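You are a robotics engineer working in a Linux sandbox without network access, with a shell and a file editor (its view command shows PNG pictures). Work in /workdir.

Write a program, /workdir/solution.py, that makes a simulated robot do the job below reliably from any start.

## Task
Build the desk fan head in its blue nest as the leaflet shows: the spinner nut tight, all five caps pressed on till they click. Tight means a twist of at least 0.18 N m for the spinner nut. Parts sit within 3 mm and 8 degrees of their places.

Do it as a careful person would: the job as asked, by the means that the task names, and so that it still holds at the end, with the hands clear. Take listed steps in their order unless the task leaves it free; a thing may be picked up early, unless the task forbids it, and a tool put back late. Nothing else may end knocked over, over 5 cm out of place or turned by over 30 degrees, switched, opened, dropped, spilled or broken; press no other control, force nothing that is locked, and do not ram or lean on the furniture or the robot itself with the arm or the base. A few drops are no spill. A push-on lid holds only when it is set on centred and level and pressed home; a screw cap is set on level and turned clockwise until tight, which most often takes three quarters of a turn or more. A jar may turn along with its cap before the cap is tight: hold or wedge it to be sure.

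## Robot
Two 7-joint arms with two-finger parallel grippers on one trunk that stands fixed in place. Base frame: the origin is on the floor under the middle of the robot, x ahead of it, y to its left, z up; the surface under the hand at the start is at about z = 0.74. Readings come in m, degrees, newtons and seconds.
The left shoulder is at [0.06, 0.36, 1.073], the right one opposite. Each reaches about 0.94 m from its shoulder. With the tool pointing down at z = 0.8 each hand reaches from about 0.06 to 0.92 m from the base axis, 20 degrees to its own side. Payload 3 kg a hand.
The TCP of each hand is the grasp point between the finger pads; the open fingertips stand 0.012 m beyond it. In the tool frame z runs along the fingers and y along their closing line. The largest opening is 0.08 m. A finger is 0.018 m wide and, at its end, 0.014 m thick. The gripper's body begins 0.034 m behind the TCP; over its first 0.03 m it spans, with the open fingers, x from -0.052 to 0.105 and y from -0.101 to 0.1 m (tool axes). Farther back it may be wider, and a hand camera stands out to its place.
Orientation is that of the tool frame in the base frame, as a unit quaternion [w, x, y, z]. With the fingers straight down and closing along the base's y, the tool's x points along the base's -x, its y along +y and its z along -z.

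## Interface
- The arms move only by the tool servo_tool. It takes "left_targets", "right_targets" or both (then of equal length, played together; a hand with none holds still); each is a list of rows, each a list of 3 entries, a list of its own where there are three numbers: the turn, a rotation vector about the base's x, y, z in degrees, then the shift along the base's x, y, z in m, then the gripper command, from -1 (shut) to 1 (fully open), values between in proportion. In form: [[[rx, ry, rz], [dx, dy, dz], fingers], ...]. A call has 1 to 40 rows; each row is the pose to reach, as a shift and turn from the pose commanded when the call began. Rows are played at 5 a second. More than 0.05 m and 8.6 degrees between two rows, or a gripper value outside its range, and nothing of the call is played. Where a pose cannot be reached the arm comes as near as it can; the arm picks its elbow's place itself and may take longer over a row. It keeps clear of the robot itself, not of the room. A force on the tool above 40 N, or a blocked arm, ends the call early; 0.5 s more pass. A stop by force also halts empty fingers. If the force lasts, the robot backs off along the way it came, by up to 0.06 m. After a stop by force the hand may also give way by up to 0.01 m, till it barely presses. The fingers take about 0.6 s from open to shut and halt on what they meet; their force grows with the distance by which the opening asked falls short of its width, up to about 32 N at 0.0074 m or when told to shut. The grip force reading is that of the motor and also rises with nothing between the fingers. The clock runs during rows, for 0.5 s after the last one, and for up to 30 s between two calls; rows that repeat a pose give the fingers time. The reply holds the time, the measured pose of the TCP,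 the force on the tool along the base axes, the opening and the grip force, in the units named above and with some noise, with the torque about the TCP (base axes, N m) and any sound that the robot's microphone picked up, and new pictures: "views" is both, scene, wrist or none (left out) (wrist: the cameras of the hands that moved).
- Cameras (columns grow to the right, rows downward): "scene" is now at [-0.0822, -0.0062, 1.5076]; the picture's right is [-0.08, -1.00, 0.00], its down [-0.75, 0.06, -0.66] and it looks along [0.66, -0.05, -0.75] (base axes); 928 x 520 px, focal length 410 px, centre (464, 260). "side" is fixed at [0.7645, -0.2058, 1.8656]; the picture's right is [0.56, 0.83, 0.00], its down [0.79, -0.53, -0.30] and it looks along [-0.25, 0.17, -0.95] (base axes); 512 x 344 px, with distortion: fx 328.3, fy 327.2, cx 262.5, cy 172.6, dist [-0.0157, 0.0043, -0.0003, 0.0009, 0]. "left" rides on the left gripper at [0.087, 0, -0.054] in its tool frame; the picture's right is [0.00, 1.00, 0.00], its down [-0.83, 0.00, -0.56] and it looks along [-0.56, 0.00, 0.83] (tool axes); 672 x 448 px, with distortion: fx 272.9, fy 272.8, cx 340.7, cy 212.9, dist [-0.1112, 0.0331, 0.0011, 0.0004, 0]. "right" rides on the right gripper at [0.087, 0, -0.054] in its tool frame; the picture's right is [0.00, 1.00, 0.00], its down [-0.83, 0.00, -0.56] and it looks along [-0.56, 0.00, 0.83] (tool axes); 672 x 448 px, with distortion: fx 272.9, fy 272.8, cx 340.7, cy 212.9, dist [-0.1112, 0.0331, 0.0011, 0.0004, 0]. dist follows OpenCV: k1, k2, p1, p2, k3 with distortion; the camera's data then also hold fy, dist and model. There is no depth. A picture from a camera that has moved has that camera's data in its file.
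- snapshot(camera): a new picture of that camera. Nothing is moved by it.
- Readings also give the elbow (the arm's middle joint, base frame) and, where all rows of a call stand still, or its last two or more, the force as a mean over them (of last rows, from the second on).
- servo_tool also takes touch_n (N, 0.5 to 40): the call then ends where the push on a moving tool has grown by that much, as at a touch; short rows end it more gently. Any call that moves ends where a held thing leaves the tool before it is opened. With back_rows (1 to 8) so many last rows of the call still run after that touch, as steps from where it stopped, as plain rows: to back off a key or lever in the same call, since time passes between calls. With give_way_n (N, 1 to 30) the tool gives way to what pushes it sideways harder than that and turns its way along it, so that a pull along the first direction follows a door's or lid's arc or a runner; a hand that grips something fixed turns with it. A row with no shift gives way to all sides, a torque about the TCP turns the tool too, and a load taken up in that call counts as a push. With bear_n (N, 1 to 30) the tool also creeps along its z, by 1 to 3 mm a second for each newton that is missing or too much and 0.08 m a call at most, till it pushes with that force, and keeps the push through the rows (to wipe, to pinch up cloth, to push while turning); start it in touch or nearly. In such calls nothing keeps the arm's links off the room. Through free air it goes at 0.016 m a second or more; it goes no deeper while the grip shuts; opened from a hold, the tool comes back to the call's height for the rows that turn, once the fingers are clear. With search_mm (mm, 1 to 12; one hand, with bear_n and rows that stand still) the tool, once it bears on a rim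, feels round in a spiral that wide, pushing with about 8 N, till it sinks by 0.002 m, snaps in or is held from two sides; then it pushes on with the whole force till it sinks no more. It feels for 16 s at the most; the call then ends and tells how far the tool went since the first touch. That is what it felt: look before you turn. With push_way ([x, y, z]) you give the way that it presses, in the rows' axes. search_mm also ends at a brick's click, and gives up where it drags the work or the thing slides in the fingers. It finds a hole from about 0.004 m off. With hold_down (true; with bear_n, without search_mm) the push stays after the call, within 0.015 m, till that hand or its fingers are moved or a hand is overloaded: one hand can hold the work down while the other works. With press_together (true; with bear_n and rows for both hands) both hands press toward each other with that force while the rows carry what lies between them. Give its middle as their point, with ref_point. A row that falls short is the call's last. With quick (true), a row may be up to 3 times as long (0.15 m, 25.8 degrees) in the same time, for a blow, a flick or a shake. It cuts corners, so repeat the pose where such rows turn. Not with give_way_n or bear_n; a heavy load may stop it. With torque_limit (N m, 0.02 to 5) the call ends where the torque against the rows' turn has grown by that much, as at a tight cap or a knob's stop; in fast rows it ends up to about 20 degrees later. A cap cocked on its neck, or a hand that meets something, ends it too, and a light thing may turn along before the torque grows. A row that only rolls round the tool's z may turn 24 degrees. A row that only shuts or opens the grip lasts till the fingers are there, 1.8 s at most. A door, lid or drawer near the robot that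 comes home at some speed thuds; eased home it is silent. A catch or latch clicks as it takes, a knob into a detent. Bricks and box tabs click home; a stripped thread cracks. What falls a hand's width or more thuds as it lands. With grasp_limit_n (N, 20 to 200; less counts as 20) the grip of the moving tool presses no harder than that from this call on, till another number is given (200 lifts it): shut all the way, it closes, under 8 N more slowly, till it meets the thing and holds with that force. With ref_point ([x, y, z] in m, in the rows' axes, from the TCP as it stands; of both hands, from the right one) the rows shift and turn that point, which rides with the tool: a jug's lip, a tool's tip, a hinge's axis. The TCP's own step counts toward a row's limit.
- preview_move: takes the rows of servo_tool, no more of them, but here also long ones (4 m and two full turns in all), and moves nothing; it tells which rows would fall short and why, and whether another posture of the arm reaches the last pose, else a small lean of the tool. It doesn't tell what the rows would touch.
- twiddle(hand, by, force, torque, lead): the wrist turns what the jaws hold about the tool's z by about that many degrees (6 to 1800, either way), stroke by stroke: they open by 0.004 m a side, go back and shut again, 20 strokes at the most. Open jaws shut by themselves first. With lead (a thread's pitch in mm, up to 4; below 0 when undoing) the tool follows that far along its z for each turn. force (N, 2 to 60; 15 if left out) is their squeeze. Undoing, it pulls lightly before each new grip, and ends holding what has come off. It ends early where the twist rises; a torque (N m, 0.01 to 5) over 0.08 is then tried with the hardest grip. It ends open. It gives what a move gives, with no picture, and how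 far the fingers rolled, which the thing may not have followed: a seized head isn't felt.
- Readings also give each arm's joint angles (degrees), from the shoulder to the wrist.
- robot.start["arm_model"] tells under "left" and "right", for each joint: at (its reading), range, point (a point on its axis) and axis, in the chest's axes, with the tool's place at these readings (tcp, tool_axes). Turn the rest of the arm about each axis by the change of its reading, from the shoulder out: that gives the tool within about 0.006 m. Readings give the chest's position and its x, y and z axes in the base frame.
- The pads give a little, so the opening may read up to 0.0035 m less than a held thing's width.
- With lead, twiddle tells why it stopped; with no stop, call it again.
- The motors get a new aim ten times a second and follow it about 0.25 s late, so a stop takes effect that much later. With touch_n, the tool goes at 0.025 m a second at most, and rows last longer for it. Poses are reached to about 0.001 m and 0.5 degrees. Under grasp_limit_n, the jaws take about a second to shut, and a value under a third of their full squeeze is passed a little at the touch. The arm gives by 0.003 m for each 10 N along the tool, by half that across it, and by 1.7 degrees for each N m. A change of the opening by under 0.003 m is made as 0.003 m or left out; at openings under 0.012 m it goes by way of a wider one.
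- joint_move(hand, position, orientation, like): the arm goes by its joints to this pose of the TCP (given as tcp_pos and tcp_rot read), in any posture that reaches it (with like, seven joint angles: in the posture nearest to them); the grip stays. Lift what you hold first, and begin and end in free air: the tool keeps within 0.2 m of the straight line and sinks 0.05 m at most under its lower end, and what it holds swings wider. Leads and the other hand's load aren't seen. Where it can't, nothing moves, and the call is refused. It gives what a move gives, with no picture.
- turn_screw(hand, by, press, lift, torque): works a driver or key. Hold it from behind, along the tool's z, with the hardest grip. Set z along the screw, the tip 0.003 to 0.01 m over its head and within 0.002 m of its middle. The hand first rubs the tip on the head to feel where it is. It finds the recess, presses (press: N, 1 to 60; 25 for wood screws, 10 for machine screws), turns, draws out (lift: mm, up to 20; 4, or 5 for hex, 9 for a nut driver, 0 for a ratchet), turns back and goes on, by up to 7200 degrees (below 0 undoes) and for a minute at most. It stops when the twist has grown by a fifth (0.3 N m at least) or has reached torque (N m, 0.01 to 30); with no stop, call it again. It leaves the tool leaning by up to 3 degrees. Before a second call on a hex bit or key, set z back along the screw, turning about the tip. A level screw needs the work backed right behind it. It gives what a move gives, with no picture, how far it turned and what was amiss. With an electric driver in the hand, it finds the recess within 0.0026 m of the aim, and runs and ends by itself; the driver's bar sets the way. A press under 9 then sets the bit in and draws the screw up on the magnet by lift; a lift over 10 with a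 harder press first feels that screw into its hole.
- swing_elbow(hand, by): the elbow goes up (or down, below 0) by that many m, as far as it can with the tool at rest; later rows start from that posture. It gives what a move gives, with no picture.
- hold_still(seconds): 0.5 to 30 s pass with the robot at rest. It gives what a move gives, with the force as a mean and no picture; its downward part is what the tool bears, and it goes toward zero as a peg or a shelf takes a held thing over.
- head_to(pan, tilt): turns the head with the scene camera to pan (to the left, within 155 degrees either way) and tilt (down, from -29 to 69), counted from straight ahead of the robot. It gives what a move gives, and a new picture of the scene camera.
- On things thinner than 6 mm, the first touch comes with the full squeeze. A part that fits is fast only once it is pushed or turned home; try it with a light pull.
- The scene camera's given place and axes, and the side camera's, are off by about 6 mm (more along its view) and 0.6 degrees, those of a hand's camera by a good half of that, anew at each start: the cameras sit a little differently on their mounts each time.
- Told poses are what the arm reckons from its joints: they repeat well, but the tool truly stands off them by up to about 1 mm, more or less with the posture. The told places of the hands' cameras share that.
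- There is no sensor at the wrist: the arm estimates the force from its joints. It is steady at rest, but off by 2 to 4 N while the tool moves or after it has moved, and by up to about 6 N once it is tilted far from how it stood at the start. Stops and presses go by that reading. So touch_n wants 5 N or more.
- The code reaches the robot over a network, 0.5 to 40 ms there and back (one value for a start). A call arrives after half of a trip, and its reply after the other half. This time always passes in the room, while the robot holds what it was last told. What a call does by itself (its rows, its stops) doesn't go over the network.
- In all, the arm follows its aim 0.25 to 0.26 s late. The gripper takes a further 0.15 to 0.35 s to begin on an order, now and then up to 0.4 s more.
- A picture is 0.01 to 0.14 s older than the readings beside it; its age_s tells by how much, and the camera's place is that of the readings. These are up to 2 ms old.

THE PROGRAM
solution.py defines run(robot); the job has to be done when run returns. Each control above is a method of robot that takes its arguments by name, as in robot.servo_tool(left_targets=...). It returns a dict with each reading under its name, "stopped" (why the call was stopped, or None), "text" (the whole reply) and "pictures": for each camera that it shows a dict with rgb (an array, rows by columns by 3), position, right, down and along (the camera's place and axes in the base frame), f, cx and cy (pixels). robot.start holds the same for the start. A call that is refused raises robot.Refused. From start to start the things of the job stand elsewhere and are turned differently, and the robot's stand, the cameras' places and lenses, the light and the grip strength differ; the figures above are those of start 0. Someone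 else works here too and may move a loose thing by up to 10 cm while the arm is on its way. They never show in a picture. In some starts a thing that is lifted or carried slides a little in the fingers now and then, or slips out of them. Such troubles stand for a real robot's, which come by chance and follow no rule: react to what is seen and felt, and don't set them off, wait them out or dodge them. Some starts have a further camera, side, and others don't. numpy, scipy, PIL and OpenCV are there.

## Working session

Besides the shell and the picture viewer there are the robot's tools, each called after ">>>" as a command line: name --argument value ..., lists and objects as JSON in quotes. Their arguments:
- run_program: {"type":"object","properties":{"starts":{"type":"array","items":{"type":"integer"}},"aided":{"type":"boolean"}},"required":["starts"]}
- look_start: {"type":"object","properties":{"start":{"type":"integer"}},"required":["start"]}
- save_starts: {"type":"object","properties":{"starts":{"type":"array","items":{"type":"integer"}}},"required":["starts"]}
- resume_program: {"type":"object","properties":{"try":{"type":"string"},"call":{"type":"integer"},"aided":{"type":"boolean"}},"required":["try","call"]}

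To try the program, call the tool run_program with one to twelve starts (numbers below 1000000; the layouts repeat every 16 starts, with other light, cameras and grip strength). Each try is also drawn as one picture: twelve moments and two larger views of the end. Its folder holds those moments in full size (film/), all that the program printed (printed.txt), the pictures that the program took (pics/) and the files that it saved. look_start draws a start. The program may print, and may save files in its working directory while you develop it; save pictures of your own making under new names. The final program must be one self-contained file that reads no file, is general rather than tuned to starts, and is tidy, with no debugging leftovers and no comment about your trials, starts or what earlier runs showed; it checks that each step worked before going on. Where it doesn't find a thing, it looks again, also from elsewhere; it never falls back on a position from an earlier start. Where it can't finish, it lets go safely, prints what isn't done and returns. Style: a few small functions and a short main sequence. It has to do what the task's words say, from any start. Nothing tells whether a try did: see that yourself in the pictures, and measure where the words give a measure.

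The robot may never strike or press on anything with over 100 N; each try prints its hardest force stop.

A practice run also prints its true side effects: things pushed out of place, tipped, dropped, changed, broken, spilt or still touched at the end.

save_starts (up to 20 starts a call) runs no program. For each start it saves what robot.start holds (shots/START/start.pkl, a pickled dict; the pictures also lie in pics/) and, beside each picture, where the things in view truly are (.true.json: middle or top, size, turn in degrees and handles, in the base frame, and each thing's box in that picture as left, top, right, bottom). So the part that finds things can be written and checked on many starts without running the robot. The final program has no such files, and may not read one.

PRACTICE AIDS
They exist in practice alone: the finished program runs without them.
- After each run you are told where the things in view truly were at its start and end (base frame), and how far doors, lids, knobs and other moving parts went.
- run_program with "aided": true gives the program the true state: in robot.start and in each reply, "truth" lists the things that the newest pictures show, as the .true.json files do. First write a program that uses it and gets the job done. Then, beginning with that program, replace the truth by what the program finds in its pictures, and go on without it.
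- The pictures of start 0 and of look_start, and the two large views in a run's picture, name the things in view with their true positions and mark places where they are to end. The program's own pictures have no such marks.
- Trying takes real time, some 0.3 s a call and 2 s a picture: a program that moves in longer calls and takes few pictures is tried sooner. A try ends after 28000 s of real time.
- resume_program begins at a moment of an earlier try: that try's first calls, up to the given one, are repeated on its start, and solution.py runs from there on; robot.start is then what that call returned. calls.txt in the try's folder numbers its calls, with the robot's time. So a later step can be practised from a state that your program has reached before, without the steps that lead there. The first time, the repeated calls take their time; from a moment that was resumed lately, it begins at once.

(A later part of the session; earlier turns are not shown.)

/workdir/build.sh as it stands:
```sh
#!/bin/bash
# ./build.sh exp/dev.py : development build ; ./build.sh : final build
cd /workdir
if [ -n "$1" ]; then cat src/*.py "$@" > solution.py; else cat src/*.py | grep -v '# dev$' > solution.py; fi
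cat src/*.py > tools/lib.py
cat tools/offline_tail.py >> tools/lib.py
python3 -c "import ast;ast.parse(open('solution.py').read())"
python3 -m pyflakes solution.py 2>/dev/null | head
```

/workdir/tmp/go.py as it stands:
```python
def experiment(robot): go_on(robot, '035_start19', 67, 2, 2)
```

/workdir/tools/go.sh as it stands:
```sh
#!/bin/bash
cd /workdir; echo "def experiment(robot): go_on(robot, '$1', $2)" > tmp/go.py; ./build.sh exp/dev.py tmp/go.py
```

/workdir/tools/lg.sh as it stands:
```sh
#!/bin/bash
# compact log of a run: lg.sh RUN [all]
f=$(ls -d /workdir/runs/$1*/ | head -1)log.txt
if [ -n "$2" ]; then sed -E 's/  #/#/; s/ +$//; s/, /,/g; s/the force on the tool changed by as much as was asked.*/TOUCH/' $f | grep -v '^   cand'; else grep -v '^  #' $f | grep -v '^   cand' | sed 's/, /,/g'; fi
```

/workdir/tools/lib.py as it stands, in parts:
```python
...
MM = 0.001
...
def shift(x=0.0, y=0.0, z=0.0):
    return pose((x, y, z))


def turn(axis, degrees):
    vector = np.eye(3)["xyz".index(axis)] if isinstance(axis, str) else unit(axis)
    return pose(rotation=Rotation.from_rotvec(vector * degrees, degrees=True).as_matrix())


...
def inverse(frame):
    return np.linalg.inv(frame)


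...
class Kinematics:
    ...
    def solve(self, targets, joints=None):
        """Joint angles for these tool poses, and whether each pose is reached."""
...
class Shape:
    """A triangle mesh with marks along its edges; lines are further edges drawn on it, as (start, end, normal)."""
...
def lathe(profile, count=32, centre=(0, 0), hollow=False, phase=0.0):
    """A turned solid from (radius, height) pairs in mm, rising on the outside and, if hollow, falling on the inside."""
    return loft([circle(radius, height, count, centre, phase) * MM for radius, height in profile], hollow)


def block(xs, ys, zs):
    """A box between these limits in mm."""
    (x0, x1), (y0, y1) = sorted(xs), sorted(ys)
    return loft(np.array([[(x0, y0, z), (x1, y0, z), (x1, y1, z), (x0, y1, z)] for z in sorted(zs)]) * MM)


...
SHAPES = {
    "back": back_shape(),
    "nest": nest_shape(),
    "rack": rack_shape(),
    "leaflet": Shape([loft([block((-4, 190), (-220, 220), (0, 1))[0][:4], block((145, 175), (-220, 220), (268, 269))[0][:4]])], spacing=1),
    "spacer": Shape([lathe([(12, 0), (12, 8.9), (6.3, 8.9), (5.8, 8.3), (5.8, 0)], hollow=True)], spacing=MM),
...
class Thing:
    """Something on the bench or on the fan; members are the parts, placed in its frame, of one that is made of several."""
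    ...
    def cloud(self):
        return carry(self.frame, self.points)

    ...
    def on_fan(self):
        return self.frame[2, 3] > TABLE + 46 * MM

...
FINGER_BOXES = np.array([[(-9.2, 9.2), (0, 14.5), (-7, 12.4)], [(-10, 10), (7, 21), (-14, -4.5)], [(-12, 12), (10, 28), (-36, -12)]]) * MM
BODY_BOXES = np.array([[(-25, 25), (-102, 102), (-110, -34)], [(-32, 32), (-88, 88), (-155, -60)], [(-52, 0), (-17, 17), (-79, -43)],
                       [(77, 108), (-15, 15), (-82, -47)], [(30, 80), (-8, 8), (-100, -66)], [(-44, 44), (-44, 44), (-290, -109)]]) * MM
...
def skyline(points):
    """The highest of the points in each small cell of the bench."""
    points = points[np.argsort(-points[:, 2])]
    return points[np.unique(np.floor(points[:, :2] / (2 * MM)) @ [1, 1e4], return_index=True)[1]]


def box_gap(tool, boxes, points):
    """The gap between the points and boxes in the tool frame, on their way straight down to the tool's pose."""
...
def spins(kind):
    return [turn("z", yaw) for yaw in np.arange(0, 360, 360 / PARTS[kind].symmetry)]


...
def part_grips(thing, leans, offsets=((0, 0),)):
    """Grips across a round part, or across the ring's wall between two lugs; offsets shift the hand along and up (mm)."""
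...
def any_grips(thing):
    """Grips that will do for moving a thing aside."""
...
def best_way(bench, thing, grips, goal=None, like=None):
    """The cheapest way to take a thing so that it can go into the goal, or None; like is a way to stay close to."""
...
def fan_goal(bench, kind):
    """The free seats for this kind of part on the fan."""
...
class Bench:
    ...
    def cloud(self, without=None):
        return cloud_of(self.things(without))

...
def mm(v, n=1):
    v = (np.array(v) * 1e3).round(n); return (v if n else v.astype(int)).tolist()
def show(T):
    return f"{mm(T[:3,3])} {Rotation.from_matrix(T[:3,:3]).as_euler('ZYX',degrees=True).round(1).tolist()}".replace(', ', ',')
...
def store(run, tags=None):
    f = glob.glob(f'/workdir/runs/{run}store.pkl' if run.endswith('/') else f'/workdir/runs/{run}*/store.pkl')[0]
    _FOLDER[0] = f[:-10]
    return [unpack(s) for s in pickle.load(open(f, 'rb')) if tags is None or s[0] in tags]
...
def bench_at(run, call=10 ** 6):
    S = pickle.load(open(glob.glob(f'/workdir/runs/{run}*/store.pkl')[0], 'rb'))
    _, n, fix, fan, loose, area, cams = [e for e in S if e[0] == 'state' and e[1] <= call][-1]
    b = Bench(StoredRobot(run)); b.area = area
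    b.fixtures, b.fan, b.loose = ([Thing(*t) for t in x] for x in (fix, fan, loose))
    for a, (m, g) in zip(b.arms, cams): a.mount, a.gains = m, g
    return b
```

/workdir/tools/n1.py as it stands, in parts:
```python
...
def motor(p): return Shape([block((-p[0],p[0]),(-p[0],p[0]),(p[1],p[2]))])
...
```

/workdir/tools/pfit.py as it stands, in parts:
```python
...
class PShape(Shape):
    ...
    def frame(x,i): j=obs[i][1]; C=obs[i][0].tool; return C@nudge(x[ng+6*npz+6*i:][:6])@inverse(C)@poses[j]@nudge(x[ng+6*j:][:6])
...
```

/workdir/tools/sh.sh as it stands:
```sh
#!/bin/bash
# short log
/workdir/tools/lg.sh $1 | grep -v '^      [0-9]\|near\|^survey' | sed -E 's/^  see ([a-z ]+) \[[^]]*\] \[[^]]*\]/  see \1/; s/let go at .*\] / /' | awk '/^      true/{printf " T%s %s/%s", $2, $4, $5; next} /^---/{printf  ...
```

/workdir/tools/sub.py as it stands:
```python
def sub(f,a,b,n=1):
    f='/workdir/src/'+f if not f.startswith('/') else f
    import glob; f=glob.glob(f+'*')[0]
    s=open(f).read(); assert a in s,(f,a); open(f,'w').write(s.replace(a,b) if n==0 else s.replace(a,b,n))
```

View /workdir/tmp/a.png

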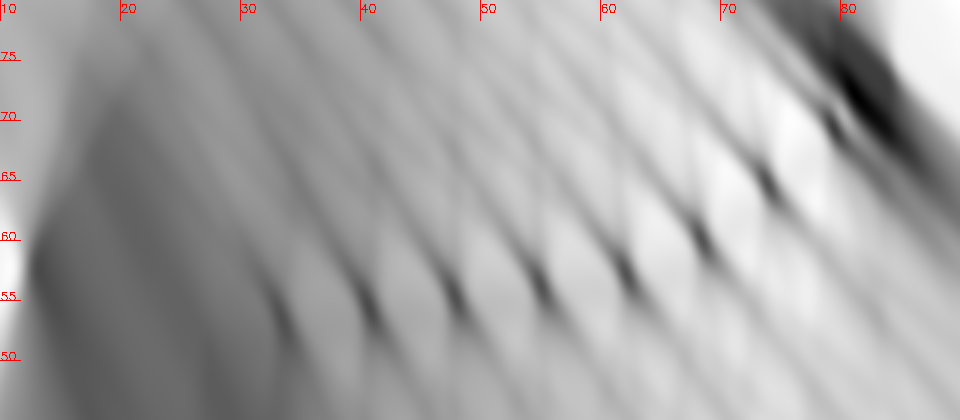

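```bash
cd /workdir/tools; python3 - <<'E'
from sub import sub
sub('60','''BULKS = {**SHAPES, "back": Shape(SHAPES["back"].pieces + [lathe([(60, 52), (82, 70), (60, 60)]), block((-27.4, 27.4), (-27.4, 27.4), (8.5, 52))], spacing=1),
         "guard": Shape(SHAPES["guard"].pieces + [lathe([(82, 2), (75, 9), (64, 17), (18, 22)])], spacing=1)}
''','''# The room that things take up, which includes their wirework and the motor.
CAGE = lathe([(27, 51), (60, 52), (82, 70), (80, 70), (66, 59), (27, 53)], hollow=True)
BULKS = {**SHAPES, "back": Shape(SHAPES["back"].pieces + [CAGE, block((-27.4, 27.4), (-27.4, 27.4), (8.5, 53))], spacing=1),
         "guard": Shape(SHAPES["guard"].pieces + [lathe([(82, 2), (75, 9), (64, 17), (18, 22)])], spacing=1)}
''')
E
cd ..; ./build.sh exp/dev.py; cd tools; cat > q3.py <<'E'
from lib import *
import lib
b=bench_at('035_start19',67)
b.loose=[t for t in b.loose if t.kind!='spacer']
F=store('041',['see'])[0][3]
t=Thing('spacer',F); b.loose.append(t)
for g,goal in ((setting_grips,fan_goal(b,'spacer')),(any_grips,None)):
    w=best_way(b,t,g(t),goal); print(w and (w.cost,show(w.frame@w.grip.tool)))
B=b.fan[0].frame
for r in (19,25,30,40,50,60):
  for a in (0,45,90,200):
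    t.frame=B@turn('z',a)@shift(r*MM,0,(53.5+max(r-20,0)*0.14)*MM)
    out=[]
    for g,goal in ((setting_grips,fan_goal(b,'spacer')),(any_grips,None)):
        w=best_way(b,t,g(t),goal); out.append(w and (round(w.cost,1),show(w.frame@w.grip.tool)))
    print(r,a,out)
E
python3 q3.py
```

```text
None
None
19 0 [(np.float64(4.3), '[624.5,-169.0,809.3] [0.1,16.0,180.0]'), (np.float64(4.2), '[624.5,-169.0,812.4] [0.1,18.0,180.0]')]
19 45 [(np.float64(4.4), '[618.9,-155.6,809.3] [-134.9,-16.0,-180.0]'), (np.float64(4.4), '[618.9,-155.6,812.4] [45.1,18.0,180.0]')]
19 90 [(np.float64(3.4), '[605.5,-150.0,809.3] [-89.9,-16.0,-180.0]'), (np.float64(4.2), '[605.5,-150.0,812.4] [90.1,18.0,180.0]')]
19 200 [None, None]
25 0 [None, (np.float64(3.7), '[630.5,-169.0,812.5] [0.1,12.0,180.0]')]
25 45 [None, (np.float64(3.0), '[623.2,-151.3,812.5] [45.1,12.0,180.0]')]
25 90 [None, (np.float64(3.7), '[605.5,-144.0,811.8] [90.1,6.0,180.0]')]
25 200 [None, (np.float64(6.3), '[582.1,-177.6,813.8] [35.1,-30.0,180.0]')]
30 0 [None, (np.float64(3.1), '[635.5,-169.0,811.6] [-179.9,0.0,-180.0]')]
30 45 [None, (np.float64(2.6), '[626.7,-147.8,812.5] [45.1,6.0,180.0]')]
30 90 [None, (np.float64(2.9), '[605.5,-139.0,811.6] [-89.9,-0.0,-180.0]')]
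30 200 [None, (np.float64(3.4), '[577.4,-179.4,811.6] [-174.9,0.0,-180.0]')]
40 0 [(np.float64(2.6), '[645.5,-168.9,811.2] [-179.9,8.0,-180.0]'), (np.float64(2.4), '[645.5,-168.9,811.6] [-179.9,12.0,-180.0]')]
40 45 [(np.float64(2.1), '[633.8,-140.7,811.2] [-134.9,8.0,-180.0]'), (np.float64(1.9), '[633.8,-140.7,810.9] [-134.9,6.0,-180.0]')]
40 90 [(np.float64(2.6), '[605.4,-129.0,811.2] [-89.9,8.0,-180.0]'), (np.float64(2.5), '[605.4,-129.0,811.6] [-89.9,12.0,-180.0]')]
40 200 [None, (np.float64(2.9), '[568.0,-182.8,813.9] [-129.9,6.0,-180.0]')]
50 0 [(np.float64(3.8), '[655.5,-168.9,814.1] [-179.9,24.0,-180.0]'), (np.float64(3.8), '[655.5,-168.9,814.1] [-179.9,24.0,-180.0]')]
50 45 [(np.float64(2.5), '[640.8,-133.6,812.6] [-134.9,8.0,-180.0]'), (np.float64(2.3), '[640.8,-133.6,816.0] [-134.9,12.0,-180.0]')]
50 90 [(np.float64(4.0), '[605.4,-119.0,814.1] [-89.9,24.0,-180.0]'), (np.float64(4.0), '[605.4,-119.0,814.1] [-89.9,24.0,-180.0]')]
50 200 [None, (np.float64(3.6), '[558.6,-186.2,815.3] [-144.9,-6.0,-180.0]')]
60 0 [None, (np.float64(7.2), '[665.5,-168.9,818.7] [-179.9,30.0,-180.0]')]
60 45 [None, (np.float64(5.8), '[647.9,-126.5,818.5] [-134.9,24.0,-180.0]')]
60 90 [None, (np.float64(7.2), '[605.4,-114.0,815.7] [-89.9,30.0,-180.0]')]
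60 200 [None, None]
```

```bash
cd /workdir/tools; cat > q4.py <<'E'
from lib import *
import lib
b=bench_at('035_start19',67)
b.loose=[t for t in b.loose if t.kind!='spacer']
F=store('041',['see'])[0][3]
t=Thing('spacer',F); b.loose.append(t)
pts=skyline(b.cloud(without=t)); R=[]
for g in any_grips(t):
  for s in spins('spacer'):
    tool=F@s@g.tool
    finger = FINGER_BOXES + [(0, 0), (g.width / 2, g.opening / 2), (0, 0)]
    gap=box_gap(tool, np.r_[finger, -finger * [[-1], [1], [-1]]], pts)[0]; bg=box_gap(tool,BODY_BOXES,pts)[0]
    R.append((min(gap,bg/2),gap,bg,tool,g))
R.sort(key=lambda r:-r[0])
for r in R[:12]: print(mm(r[:3]),show(r[3]),mm(r[4].opening),[a.chain.solve(r[3])[1] for a in b.arms])
print(mm(inverse(b.fan[0].frame)@F[:,3]))
E
python3 q4.py
```

```text
[0.8, 0.8, 1.5] [618.1,-186.0,811.2] [135.5,-13.8,177.8] 34.0 [array([False]), array([ True])]
[0.8, 1.5, 1.5] [618.1,-186.0,811.2] [135.5,-13.8,177.8] 29.0 [array([False]), array([ True])]
[0.8, 0.8, 1.5] [618.1,-186.0,811.2] [-44.5,13.8,-177.8] 34.0 [array([False]), array([ True])]
[0.8, 1.5, 1.5] [618.1,-186.0,811.2] [-44.5,13.8,-177.8] 29.0 [array([False]), array([ True])]
[0.5, 0.6, 1.1] [614.4,-182.2,810.4] [135.7,-19.8,177.8] 29.0 [array([False]), array([ True])]
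[0.5, 0.8, 1.0] [618.3,-186.1,812.1] [-44.3,19.8,-177.8] 34.0 [array([False]), array([ True])]
[0.5, 1.7, 1.0] [618.3,-186.1,812.1] [-44.3,19.8,-177.8] 29.0 [array([False]), array([ True])]
[0.0, 0.8, 0.1] [618.5,-186.4,813.4] [-27.1,30.7,-173.5] 34.0 [array([False]), array([ True])]
[0.0, 1.2, 0.1] [618.5,-186.4,813.4] [-27.1,30.7,-173.5] 29.0 [array([False]), array([ True])]
[0.0, 0.2, 0.1] [618.4,-186.3,812.8] [-27.8,24.7,-173.9] 34.0 [array([False]), array([ True])]
[0.0, 0.2, 0.1] [618.4,-186.3,812.8] [-27.8,24.7,-173.9] 29.0 [array([False]), array([ True])]
[-0.0, -0.0, 1.1] [614.4,-182.2,810.4] [135.7,-19.8,177.8] 34.0 [array([False]), array([ True])]
[10.2, -13.7, 55.0, 1000.0]
```

```bash
cd /workdir/tools; python3 - <<'E'
from sub import sub
sub('74','''    return part_grips(thing, range(-42, 43, 6), ((0, 0), (-5, 0), (5, 0), (0, 3))[:1 if thing.kind == "ring" else 4])
''','''    offsets = [(0, 0), (-5, 0), (5, 0), (0, 3)] + [(-7, 3), (7, 3), (-6, 5), (0, 5), (6, 5)] * int(thing.on_fan())
    return part_grips(thing, range(-42, 43, 6), offsets[:1] if thing.kind == "ring" else offsets)
''')
E
cd ..; ./build.sh exp/dev.py; cd tools; time python3 q3.py | cut -c1-170; cd ..; tools/go.sh 035_start19 '67, 2, 3'
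```

```text
None
(np.float64(3.81514802045859), '[618.4,-186.4,813.1] [-44.5,13.8,-177.8]')
19 0 [(np.float64(4.3), '[624.5,-169.0,809.3] [0.1,16.0,180.0]'), (np.float64(4.2), '[624.5,-169.0,812.4] [0.1,18.0,180.0]')]
19 45 [(np.float64(4.4), '[618.9,-155.6,809.3] [-134.9,-16.0,-180.0]'), (np.float64(4.4), '[618.9,-155.6,812.4] [45.1,18.0,180.0]')]
19 90 [(np.float64(3.4), '[605.5,-150.0,809.3] [-89.9,-16.0,-180.0]'), (np.float64(4.2), '[605.5,-150.0,812.4] [90.1,18.0,180.0]')]
19 200 [None, (np.float64(7.4), '[593.7,-175.0,814.4] [-174.9,18.0,-180.0]')]
25 0 [None, (np.float64(3.7), '[630.5,-169.0,812.5] [0.1,12.0,180.0]')]
25 45 [None, (np.float64(3.0), '[623.2,-151.3,812.5] [45.1,12.0,180.0]')]
25 90 [None, (np.float64(3.7), '[605.5,-144.0,811.8] [90.1,6.0,180.0]')]
25 200 [None, (np.float64(6.3), '[582.1,-177.6,813.8] [35.1,-30.0,180.0]')]
30 0 [None, (np.float64(3.1), '[635.5,-169.0,811.6] [-179.9,0.0,-180.0]')]
30 45 [None, (np.float64(2.6), '[626.7,-147.8,812.5] [45.1,6.0,180.0]')]
30 90 [None, (np.float64(2.9), '[605.5,-139.0,811.6] [-89.9,-0.0,-180.0]')]
30 200 [None, (np.float64(3.4), '[577.4,-179.4,811.6] [-174.9,0.0,-180.0]')]
40 0 [(np.float64(2.6), '[645.5,-168.9,811.2] [-179.9,8.0,-180.0]'), (np.float64(2.4), '[645.5,-168.9,811.6] [-179.9,12.0,-180.0]')]
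40 45 [(np.float64(2.1), '[633.8,-140.7,811.2] [-134.9,8.0,-180.0]'), (np.float64(1.9), '[633.8,-140.7,810.9] [-134.9,6.0,-180.0]')]
40 90 [(np.float64(2.6), '[605.4,-129.0,811.2] [-89.9,8.0,-180.0]'), (np.float64(2.5), '[605.4,-129.0,811.6] [-89.9,12.0,-180.0]')]
40 200 [None, (np.float64(2.9), '[568.0,-182.8,813.9] [-129.9,6.0,-180.0]')]
50 0 [(np.float64(3.8), '[655.5,-168.9,814.1] [-179.9,24.0,-180.0]'), (np.float64(3.8), '[655.5,-168.9,814.1] [-179.9,24.0,-180.0]')]
50 45 [(np.float64(2.5), '[640.8,-133.6,812.6] [-134.9,8.0,-180.0]'), (np.float64(2.3), '[640.8,-133.6,816.0] [-134.9,12.0,-180.0]')]
50 90 [(np.float64(4.0), '[605.4,-119.0,814.1] [-89.9,24.0,-180.0]'), (np.float64(4.0), '[605.4,-119.0,814.1] [-89.9,24.0,-180.0]')]
50 200 [None, (np.float64(3.5), '[558.6,-186.2,817.3] [-144.9,6.0,-180.0]')]
60 0 [None, (np.float64(6.1), '[665.5,-168.9,820.5] [-179.9,24.0,-180.0]')]
60 45 [None, (np.float64(4.4), '[647.9,-126.5,818.7] [-134.9,6.0,-180.0]')]
60 90 [None, (np.float64(6.2), '[605.4,-109.0,820.5] [-89.9,24.0,-180.0]')]
60 200 [None, (np.float64(7.4), '[554.1,-186.2,818.7] [-144.9,-6.0,-180.0]')]
real	4m46.653s
user	4m46.354s
sys	0m0.248s
```

>>> resume_program --try "035_start19" --call 67 --aided true

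```text
start 19: the program ran to its end; ended at 333 s after 111 calls; force stops 0; side effects: none; picture: runs/042_start19/film.png
truly, at the start (base frame, m): spacer ring middle [0.444, -0.475, 0.744], turned 142.0 degrees; impeller hub middle [0.469, -0.392, 0.746], turned -30.0 degrees; fan blade middle [0.453, 0.27, 0.75], turned -144.0 degrees; fan blade middle [0.419, -0.062, 0.748], turned 109.0 degrees; fan blade middle [0.471, 0.116, 0.769], turned 0.0 degrees; fan blade middle [0.471, 0.066, 0.769], turned 0.0 degrees; fan blade middle [0.657, 0.252, 0.748], turned 58.0 degrees; fan blade middle [0.468, -0.22, 0.748], turned -95.0 degrees; clamp disc middle [0.512, -0.538, 0.744], turned -172.0 degrees; rim ring middle [0.697, 0.04, 0.755], turned 170.0 degrees; wire front guard middle [0.714, -0.394, 0.759], turned -101.0 degrees; spinner nut middle [0.565, -0.402, 0.748], turned 70.0 degrees; stud cap middle [0.53, 0.088, 0.747], turned -50.0 degrees; stud cap middle [0.586, -0.335, 0.747], turned 172.0 degrees; stud cap middle [0.762, -0.194, 0.747], turned 176.0 degrees; stud cap middle [0.456, -0.525, 0.747], turned 94.0 degrees
truly, at the end (base frame, m): spacer ring middle [0.605, -0.17, 0.802], turned 2.0 degrees; impeller hub middle [0.469, -0.392, 0.746], turned -30.0 degrees; fan blade middle [0.453, 0.27, 0.75], turned -144.0 degrees; fan blade middle [0.419, -0.062, 0.748], turned 109.0 degrees; fan blade middle [0.471, 0.116, 0.769], turned 0.0 degrees; fan blade middle [0.471, 0.066, 0.769], turned 0.0 degrees; fan blade middle [0.657, 0.252, 0.748], turned 58.0 degrees; fan blade middle [0.468, -0.22, 0.748], turned -95.0 degrees; clamp disc middle [0.512, -0.538, 0.744], turned -172.0 degrees; rim ring middle [0.697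, 0.04, 0.755], turned 170.0 degrees; wire front guard middle [0.714, -0.394, 0.759], turned -101.0 degrees; spinner nut middle [0.565, -0.402, 0.748], turned 70.0 degrees; stud cap middle [0.53, 0.088, 0.747], turned -50.0 degrees; stud cap middle [0.586, -0.335, 0.747], turned 172.0 degrees; stud cap middle [0.762, -0.194, 0.747], turned 176.0 degrees; stud cap middle [0.456, -0.525, 0.747], turned 94.0 degrees
[]
```

```bash
cd /workdir; tools/lg.sh 042 | grep -v '^      0' | cut -c1-200 | head -70
```

```text
   spot spacer [619.5,-187.0,798.0] 0.44
   spot spacer [482.5,-96.0,745.0] 0.32
   spot spacer [401.5,-15.0,745.0] 0.28
   spot spacer [623.6,-187.3,797.8] 0.14
  tracked spacer [615.9,-182.7,795.8] [-116.0,7.3,-12.9] 0.84 3
      true [0.4,-0.5,0.9] tilt 15 15
survey [('nest',[606,-169,740]),('leaflet',[870,-216,740]),('rack',[467,91,738]),('back',[606,-169,740]),('ring',[698,41,739]),('guard',[714,-392,739]),('disc',[512,-536,738]),('hub',[470,-390,739]),(
--- call 36 t 178
TAKE spacer right 3.9 any_grips None [618.6,-186.6,813.9] [-39.7,14.3,-176.1]
  see spacer [-0.0,-0.8,-0.3] [-1.8,-0.4,-1.0] 0.83 0.85 3 [615.1,-182.3,795.6] [-117.6,6.5,-14.1]
      true [0.5,0.2,1.2] tilt 15 15
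  shut 22.6 [21.5,26.0]
  load spacer [-0.2,0.1,0.3] [-0.0,0.1,0.0] 0.81 w 22.2 tcp [0.3,-0.1,19.4] [180.0,6.0,-180.0]
      true [-1.0,0.8,0.7] tilt 15 15
PUT spacer [595.8,-499.2,759.4] [150.0,6.0,-180.0]
  short 0.4
      true [-0.9,0.3,0.5] tilt 0 0
  lies [595.7,-499.7,739.1] [-30.0,-0.1,-0.0] let go at [595.8,-499.5,739.4] [-30.0,-0.1,-0.0] 1.0 1.0
--- call 71 t 266
TAKE spacer right 0.4 setting_grips back [595.7,-499.7,752.8] [-30.0,-0.1,180.0]
  see spacer [-1.5,0.6,0.0] [-0.0,0.0,-0.0] 0.74 0.83 3 [594.7,-498.4,739.1] [-30.0,-0.1,-0.0]
      true [0.6,-0.3,0.5] tilt 0 0
  shut 22.6 [21.5,26.0]
  load spacer [0.4,-0.0,0.5] [-0.0,0.4,-0.0] 0.82 w 22.6 tcp [-0.7,0.0,13.3] [179.9,0.4,-179.9]
      true [-0.7,0.5,0.9] tilt 0 1
  load spacer [-0.9,-0.1,-0.9] [-0.0,0.5,-0.0] 0.75 w 22.6 tcp [0.1,0.1,14.1] [179.9,0.8,-180.0]
      true [0.7,0.5,0.4] tilt 0 1
  base back [-0.8,-0.2,-1.2] [-0.0,0.0,0.0] 0.77 3 0.5
  sink -1.2 [0.3,0.3]
  seated spacer [-0.6,0.4,0.5] [-0.2,-0.3,-0.3] 0.92
      true [0.2,0.2,-0.2] tilt 0 0
cpu 45 calls 111 t 333
```

```bash
cd /workdir; tools/sh.sh 035_start26 | sed -n '44,56p;96,127p' | cut -c1-220
```

```text
 seated blade [-0.1,-0.4,-0.2] [-0.3,1.7,-0.0] 0.83 T[-0.8,0.6,0.7] 2/2
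#366 |TAKE blade right 1.0 root hub lean -1.7
 see blade 0.82 0.88 3 [497.9,214.7,761.6] [-0.2,2.0,-2.5] T[-1.3,0.0,0.6] 3/3 | shut 11.4 [9.2,13.7]
 load blade [-3.7,-0.1,-4.2] [0.2,11.0,-0.1] 0.39 w 10.8 tcp [8.2,0.0,24.2] [179.9,10.9,179.8] T[0.5,0.0,-5.8] 29/13
 load blade [-5.5,0.2,1.1] [0.3,11.3,0.1] 0.43 w 10.8 tcp [9.0,-0.2,25.4] [179.6,22.2,179.8] T[6.0,-0.6,-1.2] 16/12
 base hub [0.1,0.8,-0.4] [0.0,-0.0,0.0] 0.88 3 0.0 | sink 9.6 [0.3,0.4]
 searched -1.2 [-3.7,4.4]
 seated blade [0.0,0.9,0.0] [2.6,-1.7,-0.4] 0.09 T[13.6,6.9,-14.8] 33/2
 seated blade [0.4,0.6,0.4] [2.7,-1.7,0.7] 0.1 T[13.2,7.1,-15.3] 33/2
FAILED the blade is not on its seat
#438 |TAKE blade left 1.6 root hub lean -0.7
 see blade 0.85 0.91 3 [498.1,314.7,761.8] [-0.2,2.0,-2.5] T[-0.4,0.1,0.4] 3/3 | shut 11.4 [9.2,13.7]
 load blade [0.4,-0.0,-0.1] [-0.1,-0.6,0.1] 0.7 w 11.4 tcp [8.8,0.1,17.3] [-179.7,-0.6,-179.8] T[-1.0,0.2,0.9] 3/3
 load blade [-0.4,-0.1,-0.0] [-0.1,2.1,-0.2] 0.75 w 11.4 tcp [8.6,0.0,17.9] [-180.0,2.0,179.8] T[-0.7,0.1,-0.1] 4/4
 load blade [0.0,0.0,-0.1] [-0.1,-0.1,-0.1] 0.7 w 11.4 tcp [8.6,0.0,18.0] [-179.8,1.9,179.7] T[-0.2,0.1,0.4] 0/0
 base hub [0.0,-0.4,-0.0] [-0.1,-0.0,-0.0] 0.86 3 1.4 | sink 0.1 [0.2,0.5]
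 seated blade [0.3,-0.1,0.0] [-0.6,1.7,-0.1] 0.87 T[-0.2,1.0,1.0] 2/2
#737 |TAKE blade left 4.1 any None lean 12.0
 see blade 0.74 0.72 3 [618.8,64.0,749.6] [-16.6,16.8,-43.7] T[-0.2,0.7,0.7] 47/46 | shut 55.5 [23.4,66.7]
FAILED the blade has slipped out of the fingers
#779 |TAKE blade left 5.4 any None lean 12.0
 see blade 0.82 0.78 3 [626.9,61.8,749.3] [-22.8,16.7,-43.8] T[-0.1,0.5,0.9] 47/46 | shut 49.2 [22.7,66.0]
FAILED the blade has slipped out of the fingers
#821 |TAKE blade left 5.1 any None lean 12.0
 see blade 0.81 0.78 3 [645.9,62.4,749.7] [-21.3,16.8,-43.9] T[-0.0,0.5,0.5] 47/46 | shut 55.5 [23.4,66.7]
FAILED the blade has slipped out of the fingers
#864 |TAKE blade right 5.0 any None lean -12.0
 see blade 0.83 0.85 3 [646.1,70.2,749.0] [-36.2,16.2,-44.4] T[-1.6,0.1,0.1] 47/47 | shut 18.6 [7.4,25.8] |PUT lean 0.0 | short 0.4 T[-0.9,0.1,-0.3] 47/47
 lies [783.8,-484.0,749.8] [-136.7,17.0,-44.0] 0.98 1.0
#897 |TAKE blade right 2.8 <lambda> rack lean 0.0
 see blade 0.78 0.77 3 [783.7,-483.9,749.7] [-136.6,16.4,-43.9] T[-0.8,0.2,-0.3] 47/46 | shut 12.0 [10.0,13.0]
 load blade [3.7,-0.2,3.3] [-7.7,-8.2,44.6] 0.59 w 12.0 tcp [2.9,0.0,3.6] [-0.2,-5.3,179.7] T[-0.3,-0.4,0.4] 6/5 | shut 11.7 [10.0,13.0]
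 load blade [2.5,-0.5,-1.0] [-0.4,-1.4,0.1] 0.6 w 11.7 tcp [1.7,0.1,14.1] [0.2,-3.9,179.6] T[-0.8,-0.3,0.7] 5/4
 load blade [-3.1,-0.5,-7.9] [-0.5,13.7,-0.5] 0.45 w 11.4 tcp [-0.6,0.4,22.5] [0.5,-17.6,-180.0] T[-0.1,0.0,2.3] 23/18
 load blade [0.0,0.3,3.7] [0.4,4.3,-0.2] 0.66 w 11.4 tcp [-2.0,0.1,18.7] [0.1,-21.9,-179.8] T[-0.8,0.5,1.1] 5/4
 base rack [1.4,-0.7,1.3] [-0.0,-0.0,-0.0] 0.9 3 0.1 | sink -1.5 [-0.8,0.4]
 seated blade [-0.1,0.5,0.0] [0.4,1.3,-2.2] 0.82 T[-1.5,0.1,0.0] 3/3
#940 |TAKE blade left 2.9 root hub lean -1.3
 see blade 0.86 0.91 3 [498.1,314.7,762.0] [-0.0,1.9,-2.5] T[-1.4,-0.0,0.2] 3/3 | shut 11.4 [9.2,13.7]
 load blade [0.1,-0.1,-0.1] [-0.1,-0.1,-0.1] 0.7 w 11.4 tcp [9.4,0.1,17.3] [-179.7,-0.1,-180.0] T[-0.4,0.9,0.2] 3/3
 load blade [-0.9,-0.0,0.2] [-0.1,3.9,-0.1] 0.8 w 11.4 tcp [9.1,0.1,17.8] [-179.6,3.9,179.9] T[-1.3,0.2,0.7] 4/4
 base hub [-0.7,0.8,-0.0] [-0.4,-0.0,-0.0] 0.89 3 1.0 | sink -0.0 [-0.3,-0.1]
 seated blade [0.4,0.2,0.1] [-0.3,1.6,0.5] 0.81 T[-1.6,0.1,0.9] 2/2
FAILED no blade can be taken
FAILED no blade can be taken
```

```bash
cd /workdir; cat tools/s5.py; python3 tools/s5.py 035 | tail -30; tools/go.sh 035_start26 '438, 9, 3'
```

```text
import re,glob,sys,numpy as np,collections
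D=collections.defaultdict(list)
for f in sorted(glob.glob(f'runs/{sys.argv[1]}_*/log.txt')):
    L=open(f).read().split('\n')
    for i,l in enumerate(L):
        if l.startswith('TAKE'): take=l
        m=re.match(r'  load ([a-z ]+) (\[.*?\]) (\[.*?\]) ([\d.]+) w ([\d.]+) tcp (\[.*?\]) (\[.*?\])',l)
        if m and not L[i-1].startswith('  shut'):
            D[m[1]+('*' if 'lambda' in take else '')].append((float(m[4]),eval(m[7])[1]))
for k,v in D.items():
    a=np.sort([x[0] for x in v]); print(k,len(a),a[:8],np.median(a), np.sort([abs(x[1]) for x in v])[-12:] if 'blade' in k else '')
spacer 20 [0.63 0.64 0.64 0.65 0.65 0.67 0.68 0.68] 0.71 
hub 19 [0.77 0.78 0.78 0.79 0.8  0.81 0.84 0.84] 0.87 
blade 114 [0.39 0.4  0.43 0.49 0.49 0.5  0.5  0.5 ] 0.66 [ 1.6  1.7  1.9  2.   2.1  2.3  2.3  2.4  2.6  3.9 10.9 22.2]
blade* 86 [0.38 0.41 0.42 0.45 0.45 0.45 0.46 0.47] 0.57 [10.2 11.  11.6 12.  12.  13.1 13.5 14.2 15.5 16.  17.6 21.9]
disc 16 [0.61 0.64 0.64 0.64 0.64 0.65 0.65 0.77] 0.78 
nut 17 [0.37 0.6  0.67 0.67 0.69 0.73 0.73 0.73] 0.73 
ring 16 [0.74 0.78 0.79 0.79 0.79 0.83 0.83 0.83] 0.835 
guard 16 [0.58 0.63 0.64 0.68 0.69 0.69 0.7  0.72] 0.72 
stud cap 68 [0.29 0.33 0.38 0.47 0.5  0.53 0.55 0.61] 0.78 
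centre cap 10 [0.66 0.76 0.77 0.78 0.79 0.81 0.81 0.82] 0.8 
back 9 [0.69 0.69 0.7  0.71 0.71 0.71 0.73 0.73] 0.71 
```

>>> resume_program --try "035_start26" --call 438 --aided true

```text
start 26: the program ran to its end; ended at 2159 s after 786 calls; force stops 0; side effects: none; picture: runs/043_start26/film.png
truly, at the start (base frame, m): spacer ring middle [0.793, -0.048, 0.744], turned -33.0 degrees; impeller hub middle [0.738, -0.511, 0.746], turned -85.0 degrees; fan blade middle [0.522, 0.315, 0.769], turned 0.0 degrees; fan blade middle [0.644, 0.063, 0.748], turned -17.0 degrees; fan blade middle [0.521, 0.215, 0.769], turned 0.0 degrees; fan blade middle [0.613, 0.356, 0.748], turned -62.0 degrees; fan blade middle [0.504, 0.385, 0.748], turned -3.0 degrees; fan blade middle [0.522, 0.065, 0.769], turned 0.0 degrees; clamp disc middle [0.553, -0.406, 0.744], turned -170.0 degrees; rim ring middle [0.728, 0.207, 0.755], turned -87.0 degrees; wire front guard middle [0.724, -0.345, 0.759], turned -83.0 degrees; spinner nut middle [0.478, -0.515, 0.748], turned 171.0 degrees; stud cap middle [0.598, 0.214, 0.747], turned 106.0 degrees; stud cap middle [0.506, -0.337, 0.747], turned 94.0 degrees; stud cap middle [0.758, 0.044, 0.747], turned -140.0 degrees; stud cap middle [0.568, -0.491, 0.747], turned -168.0 degrees
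truly, at the end (base frame, m): spacer ring middle [0.655, -0.069, 0.802], turned -1.0 degrees; impeller hub middle [0.655, -0.07, 0.813], turned -151.0 degrees; fan blade middle [0.618, -0.047, 0.826], turned 149.0 degrees; fan blade middle [0.677, -0.566, 0.748], turned -154.0 degrees; fan blade middle [0.654, -0.113, 0.826], turned -91.0 degrees; fan blade middle [0.656, -0.027, 0.826], turned 89.0 degrees; fan blade middle [0.617, -0.091, 0.826], turned -151.0 degrees; fan blade middle [0.692, -0.093, 0.826], turned -31.0 degrees; clamp disc middle [0.553, -0.406, 0.744], turned -170.0 degrees; rim ring middle [0.728, 0.207, 0.755], turned -87.0 degrees; wire front guard middle [0.724, -0.345, 0.759], turned -83.0 degrees; spinner nut middle [0.478, -0.515, 0.748], turned 171.0 degrees; stud cap middle [0.598, 0.214, 0.747], turned 106.0 degrees; stud cap middle [0.506, -0.337, 0.747], turned 94.0 degrees; stud cap middle [0.758, 0.044, 0.747], turned -140.0 degrees; stud cap middle [0.568, -0.491, 0.747], turned -168.0 degrees
the blade has slipped out of the fingers
the blade is not on its seat
the blade cannot be set in as it is held
the blade has slipped out of the fingers
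the blade cannot be set in as it is held
the fingers did not get hold of the blade
['blade', 'disc', 'nut', 'ring', 'guard', 'stud cap', 'stud cap', 'stud cap', 'stud cap', 'centre cap']
```

```bash
cd /workdir; tools/sh.sh 043 | cut -c1-200 | head -90
```

```text
 spot blade [592.7,-40.8,808.0] 0.86
 spot blade [604.9,-65.2,798.5] 0.56
 spot blade [629.7,-63.6,825.2] 0.45
 spot blade [591.7,-44.4,807.4] 0.99
 tracked blade [620.4,-65.6,804.8] [134.4,-2.1,-33.3] 0.82 3 T[0.2,-0.4,-0.3] 33/33
#34 |TAKE blade right 4.4 any None lean 0.0
 see blade 0.86 0.89 3 [620.7,-65.7,804.9] [134.5,-1.6,-32.9] T[0.4,-0.3,-0.2] 33/33 | shut 41.4 [16.9,49.2] |PUT lean 0.0
FAILED the blade has slipped out of the fingers
#83 |TAKE blade left 1.2 root hub lean -0.6
 see blade 0.85 0.9 3 [498.0,314.6,762.1] [-0.1,1.8,-2.3] T[-0.3,0.2,0.1] 3/3 | shut 11.4 [9.2,13.7]
 load blade [0.3,0.0,-0.0] [-0.3,-0.5,0.2] 0.71 w 11.4 tcp [8.9,0.1,18.1] [-179.8,-0.3,-179.8] T[-0.4,0.3,0.1] 2/3
 load blade [-0.2,0.0,0.1] [-0.1,-0.0,0.1] 0.69 w 11.4 tcp [9.0,0.1,18.0] [-179.7,-0.3,-179.7] T[-0.6,-0.7,0.7] 0/0
 base hub [1.1,-0.1,0.2] [-0.3,0.0,0.0] 0.93 3 0.0 | sink -0.2 [-0.2,0.3]
 seated blade [0.3,0.0,-0.1] [-0.2,2.0,-0.3] 0.76 T[-0.8,-0.3,1.0] 2/2
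#119 |TAKE blade left 0.3 <lambda> rack lean 0.0
 see blade 0.75 0.72 3 [597.6,374.6,750.1] [-61.4,17.2,-44.0] T[-0.8,-0.1,-0.8] 47/47 | shut 12.0 [10.0,13.0]
 load blade [1.0,1.0,2.1] [-9.3,-7.9,45.4] 0.57 w 12.0 tcp [5.7,0.1,4.0] [-178.5,5.0,-179.3] T[-1.2,0.6,0.7] 5/5 | shut 12.0 [10.0,13.0]
 load blade [20.9,1.3,2.9] [2.1,-5.4,-1.0] 0.4 w 12.0 tcp [-14.8,-0.2,12.7] [179.5,-0.4,179.9] T[-16.4,-0.2,4.8] 8/0
 load blade [2.3,0.4,1.6] [0.4,8.7,0.4] 0.52 w 12.0 tcp [-18.6,-0.5,8.4] [179.2,8.3,-179.9] T[-21.1,-0.4,3.4] 8/8
 load blade [-0.1,0.2,0.2] [0.3,-0.3,0.1] 0.46 w 12.0 tcp [-18.5,-0.6,8.3] [178.9,8.0,-179.8] T[-19.9,-0.6,3.1] 1/0
 base rack [1.1,0.1,1.1] [-0.0,-0.0,0.0] 0.7 3 0.8 | sink -1.1 [0.3,-0.1]
 seated blade [0.0,-0.5,12.1] [-1.7,-1.1,0.9] 0.14 T[-17.2,3.1,-17.1] 65/1
 seated blade [-0.1,-0.4,-0.4] [-1.3,0.2,-0.1] 0.03 T[-16.8,3.0,-4.4] 65/0
FAILED the blade is not on its seat
#192 |TAKE blade left 2.4 <lambda> rack lean 0.0
 see blade 0.75 0.71 3 [480.2,380.4,749.8] [-3.2,17.0,-43.9] T[-1.0,0.7,0.2] 47/46 | shut 12.0 [10.0,13.0]
 load blade [4.5,-0.6,2.8] [-7.4,-6.8,43.9] 0.56 w 12.0 tcp [2.0,0.1,3.4] [-179.8,7.0,179.7] T[-1.0,1.1,0.2] 7/7 | shut 11.7 [10.0,13.0]
 load blade [1.9,0.5,0.4] [-0.4,-1.6,1.2] 0.64 w 11.7 tcp [3.4,0.1,12.5] [-179.3,5.3,-179.1] T[-0.6,1.4,0.0] 5/5
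 load blade [-0.2,0.0,-0.1] [-0.1,0.0,0.2] 0.64 w 11.7 tcp [3.5,0.2,12.6] [-179.1,5.4,-178.8] T[-0.4,1.0,0.6] 5/6
 load blade [-0.1,0.0,0.0] [0.0,0.0,-0.1] 0.66 w 11.4 tcp [3.6,0.2,12.6] [-179.1,5.4,-178.9] T[0.1,1.0,0.1] 0/0
 base rack [0.7,-0.3,1.1] [0.0,-0.0,-0.0] 0.68 3 0.4 | sink -1.5 [-0.3,0.1]
 seated blade [0.8,0.4,0.1] [-0.2,1.6,-1.9] 0.82 T[-1.8,0.1,0.4] 3/2
#239 |TAKE blade right 2.4 root hub lean -1.6
 see blade 0.84 0.87 3 [498.0,164.6,761.7] [-0.1,2.1,-2.5] T[-1.3,0.1,0.5] 3/3 | shut 11.4 [9.2,13.7]
 load blade [0.2,-0.0,-0.1] [-0.1,0.1,0.0] 0.63 w 11.4 tcp [8.8,0.1,17.8] [-180.0,0.1,-179.9] T[-1.3,0.5,0.8] 3/3
 load blade [0.3,0.1,-0.4] [-0.2,-0.2,0.1] 0.52 w 11.4 tcp [8.6,0.1,18.1] [-179.7,-0.2,-179.8] T[-1.1,-0.3,0.6] 0/0
 base hub [-0.7,-1.1,0.2] [-0.0,0.0,-0.0] 0.9 3 1.4 | sink 9.6 [-0.2,0.1]
 searched -2.1 [-3.8,-0.8]
 seated blade [0.7,-0.5,0.1] [0.6,2.5,-0.1] 0.74 T[0.3,-0.4,0.8] 2/3
#281 |TAKE blade right 1.3 any None lean -48.0
 see blade 0.78 0.81 3 [645.9,-537.6,753.9] [-128.1,4.8,135.2] T[-1.1,0.2,-0.4] 136/135 | shut 11.4 [9.3,30.2]
 load blade [-0.0,1.3,1.0] [15.6,17.0,46.9] 0.71 w 11.4 tcp [0.8,0.2,-2.3] [1.3,29.8,0.1] T[-0.8,0.1,-1.4] 161/162 |PUT lean 40.9 | short 0.1 T[0.7,-0.5,0.0] 47/47
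 lies [657.3,-623.4,749.7] [68.4,17.2,-44.4] 0.57 1.0
#318 |TAKE blade right 0.3 <lambda> rack lean 0.0
 see blade 0.77 0.69 3 [657.8,-623.7,749.3] [68.7,17.2,-44.2] T[0.6,-0.5,0.7] 47/47 | shut 12.0 [10.0,13.0]
 load blade [2.1,-0.6,3.1] [-8.3,-8.1,45.4] 0.68 w 12.0 tcp [4.1,-0.1,4.1] [-179.9,5.5,-179.5] T[-0.2,0.2,0.6] 5/6 | shut 12.0 [10.0,13.0]
 load blade [-1.4,0.5,7.2] [-0.2,11.3,-0.9] 0.58 w 12.0 tcp [5.0,-0.0,7.1] [-180.0,16.8,179.5] T[2.9,-0.4,-0.0] 16/17
 load blade [0.3,0.0,-0.2] [-0.1,-0.0,0.0] 0.6 w 12.0 tcp [4.7,-0.0,7.2] [-179.9,16.8,179.5] T[1.6,-0.3,0.5] 16/17
FAILED the blade cannot be set in as it is held |PUT lean 0.0 | short 0.5 T[0.3,0.0,0.6] 47/47
 lies [635.5,-634.5,749.6] [60.0,17.4,-44.1] 0.87 1.0
#383 |TAKE blade right 1.0 <lambda> rack lean 0.0
 see blade 0.78 0.69 3 [635.3,-634.5,749.6] [60.1,17.4,-44.3] T[0.3,-0.2,0.5] 47/47 | shut 12.0 [10.0,13.0]
 load blade [3.4,-0.3,3.4] [-7.9,-8.4,44.9] 0.65 w 12.0 tcp [3.0,-0.1,3.7] [179.9,5.8,-179.8] T[0.8,-0.1,0.4] 5/6 | shut 11.4 [10.0,13.0]
 load blade [4.2,0.3,0.5] [-0.5,1.6,0.4] 0.69 w 11.4 tcp [0.3,0.0,12.4] [-179.6,7.4,-179.4] T[0.3,-0.2,0.7] 7/7
 load blade [-0.2,0.1,-0.1] [-0.1,-0.2,0.2] 0.51 w 11.4 tcp [0.6,-0.0,12.5] [-179.4,7.2,-179.3] T[1.2,0.7,0.4] 7/7
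 load blade [-0.0,-0.1,-0.1] [-0.2,0.1,0.1] 0.61 w 11.4 tcp [0.6,0.1,12.7] [-179.2,7.3,-179.2] T[-0.2,1.4,0.2] 0/0
 base rack [0.7,-0.5,1.3] [0.1,-0.0,-0.0] 0.74 3 0.2 | sink 4.4 [-0.3,0.6]
 searched -1.3 [-0.3,-0.1]
 seated blade [0.9,0.2,0.5] [-0.1,2.3,-0.4] 0.79 T[-1.1,0.6,1.5] 3/2
#428 |TAKE blade left 2.2 root hub lean -2.3
 see blade 0.86 0.91 3 [498.1,264.5,762.7] [-0.1,2.2,-0.8] T[-0.4,0.4,0.6] 3/2 | shut 11.4 [9.2,13.7]
 load blade [0.2,-0.0,0.0] [-0.1,0.1,-0.0] 0.7 w 11.4 tcp [9.2,0.0,17.8] [180.0,-0.0,179.9] T[-0.5,0.3,0.2] 2/3
 load blade [0.2,-0.0,-0.2] [-0.1,-0.1,-0.1] 0.79 w 11.4 tcp [9.1,0.0,18.0] [-180.0,-0.1,179.9] T[-0.9,0.3,0.7] 0/0
 base hub [-0.0,1.1,-0.2] [0.5,0.0,0.0] 0.86 3 1.1 | sink -0.5 [0.1,-0.5]
 seated blade [0.1,-0.0,-0.1] [0.0,1.9,0.4] 0.79 T[-1.0,0.2,0.9] 2/2
#466 |TAKE blade right 2.3 any None lean 12.0
 see blade 0.7 0.62 3 [481.1,59.7,762.6] [0.2,5.8,-64.7] T[-0.4,-0.3,0.5] 65/65 | shut 13.2 [6.8,31.0] |PUT lean 0.0 | short 0.3 T[-0.3,-0.4,0.4] 47/47
 lies [646.9,-482.5,749.2] [-90.5,17.1,-44.1] 0.94 1.0
#501 |TAKE blade right 0.3 <lambda> rack lean 0.0
 see blade 0.75 0.67 3 [646.7,-482.6,749.7] [-90.3,17.4,-44.1] T[-0.2,0.0,0.2] 47/47 | shut 12.0 [10.0,13.0]
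 load blade [0.5,-0.5,3.6] [-6.4,-5.5,44.9] 0.59 w 12.0 tcp [5.0,0.0,3.0] [-179.3,9.0,-179.6] T[-0.7,0.6,0.7] 9/9 | shut 11.7 [10.0,13.0]
 load blade [-0.4,0.3,-1.2] [-0.2,-4.1,0.3] 0.73 w 11.7 tcp [6.4,0.1,13.2] [-179.2,4.9,-179.4] T[-0.3,0.4,-0.1] 4/5
 load blade [0.3,0.1,-0.4] [-0.2,-0.3,0.3] 0.68 w 11.7 tcp [6.2,0.1,13.5] [-178.9,4.7,-179.1] T[-0.3,-0.2,0.2] 4/5
 load blade [-0.2,-0.1,-0.3] [0.1,2.5,-0.1] 0.71 w 11.4 tcp [5.8,0.2,14.1] [-179.0,7.1,-179.2] T[-0.5,0.8,0.7] 2/2
 base rack [-0.3,0.1,0.4] [-0.0,-0.0,0.0] 0.69 3 0.1 | sink -1.1 [-0.4,0.0]
 seated blade [0.5,0.4,0.0] [-0.2,2.0,-1.6] 0.83 T[-1.4,0.2,0.6] 3/3
#548 |TAKE blade right 2.0 root hub lean -2.0
 see blade 0.8 0.88 3 [497.7,214.8,762.0] [-0.3,2.0,-2.2] T[-1.0,0.0,0.2] 3/3 | shut 11.4 [9.2,13.7]
 load blade [0.3,-0.0,-0.2] [-0.0,0.7,-0.1] 0.64 w 11.4 tcp [8.4,-0.0,17.5] [-179.8,0.7,179.7] T[-1.0,0.4,-0.1] 3/4
 load blade [0.3,-0.0,-0.3] [-0.0,-0.3,-0.1] 0.65 w 11.4 tcp [8.2,-0.0,17.8] [-179.8,0.4,179.6] T[-0.2,0.4,1.0] 1/0
 base hub [0.5,-0.6,-0.1] [-0.0,-0.0,-0.0] 0.92 3 1.4 | sink -0.4 [0.3,0.3]
 seated blade [-0.2,-0.3,-0.3] [-1.0,1.9,-0.3] 0.72 T[0.1,-0.1,1.2] 2/2
#585 |TAKE blade left 4.5 any None lean 12.0
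 see blade 0.76 0.77 3 [618.6,64.3,750.1] [-16.7,17.0,-43.7] T[0.2,0.8,0.3] 47/46 | shut 55.2 [23.4,66.7] |PUT lean 0.0
FAILED the blade has slipped out of the fingers
#629 |TAKE blade left 3.1 any None lean -42.0
 see blade 0.82 0.85 3 [615.9,341.4,753.6] [90.2,5.0,135.9] T[-0.0,0.6,-0.8] 136/136 | shut 11.4 [9.2,30.1]
 load blade [0.3,1.6,1.3] [15.7,17.5,46.4] 0.72 w 11.4 tcp [0.5,0.0,-3.2] [1.5,23.7,-0.4] T[-0.0,-0.3,-0.8] 162/162 |PUT lean 40.9 | short -0.2 T[-1.2,-0.9,-1.6] 47/48
 lies [666.5,450.1,749.4] [-130.8,15.6,-45.6] 0.51 1.0
```

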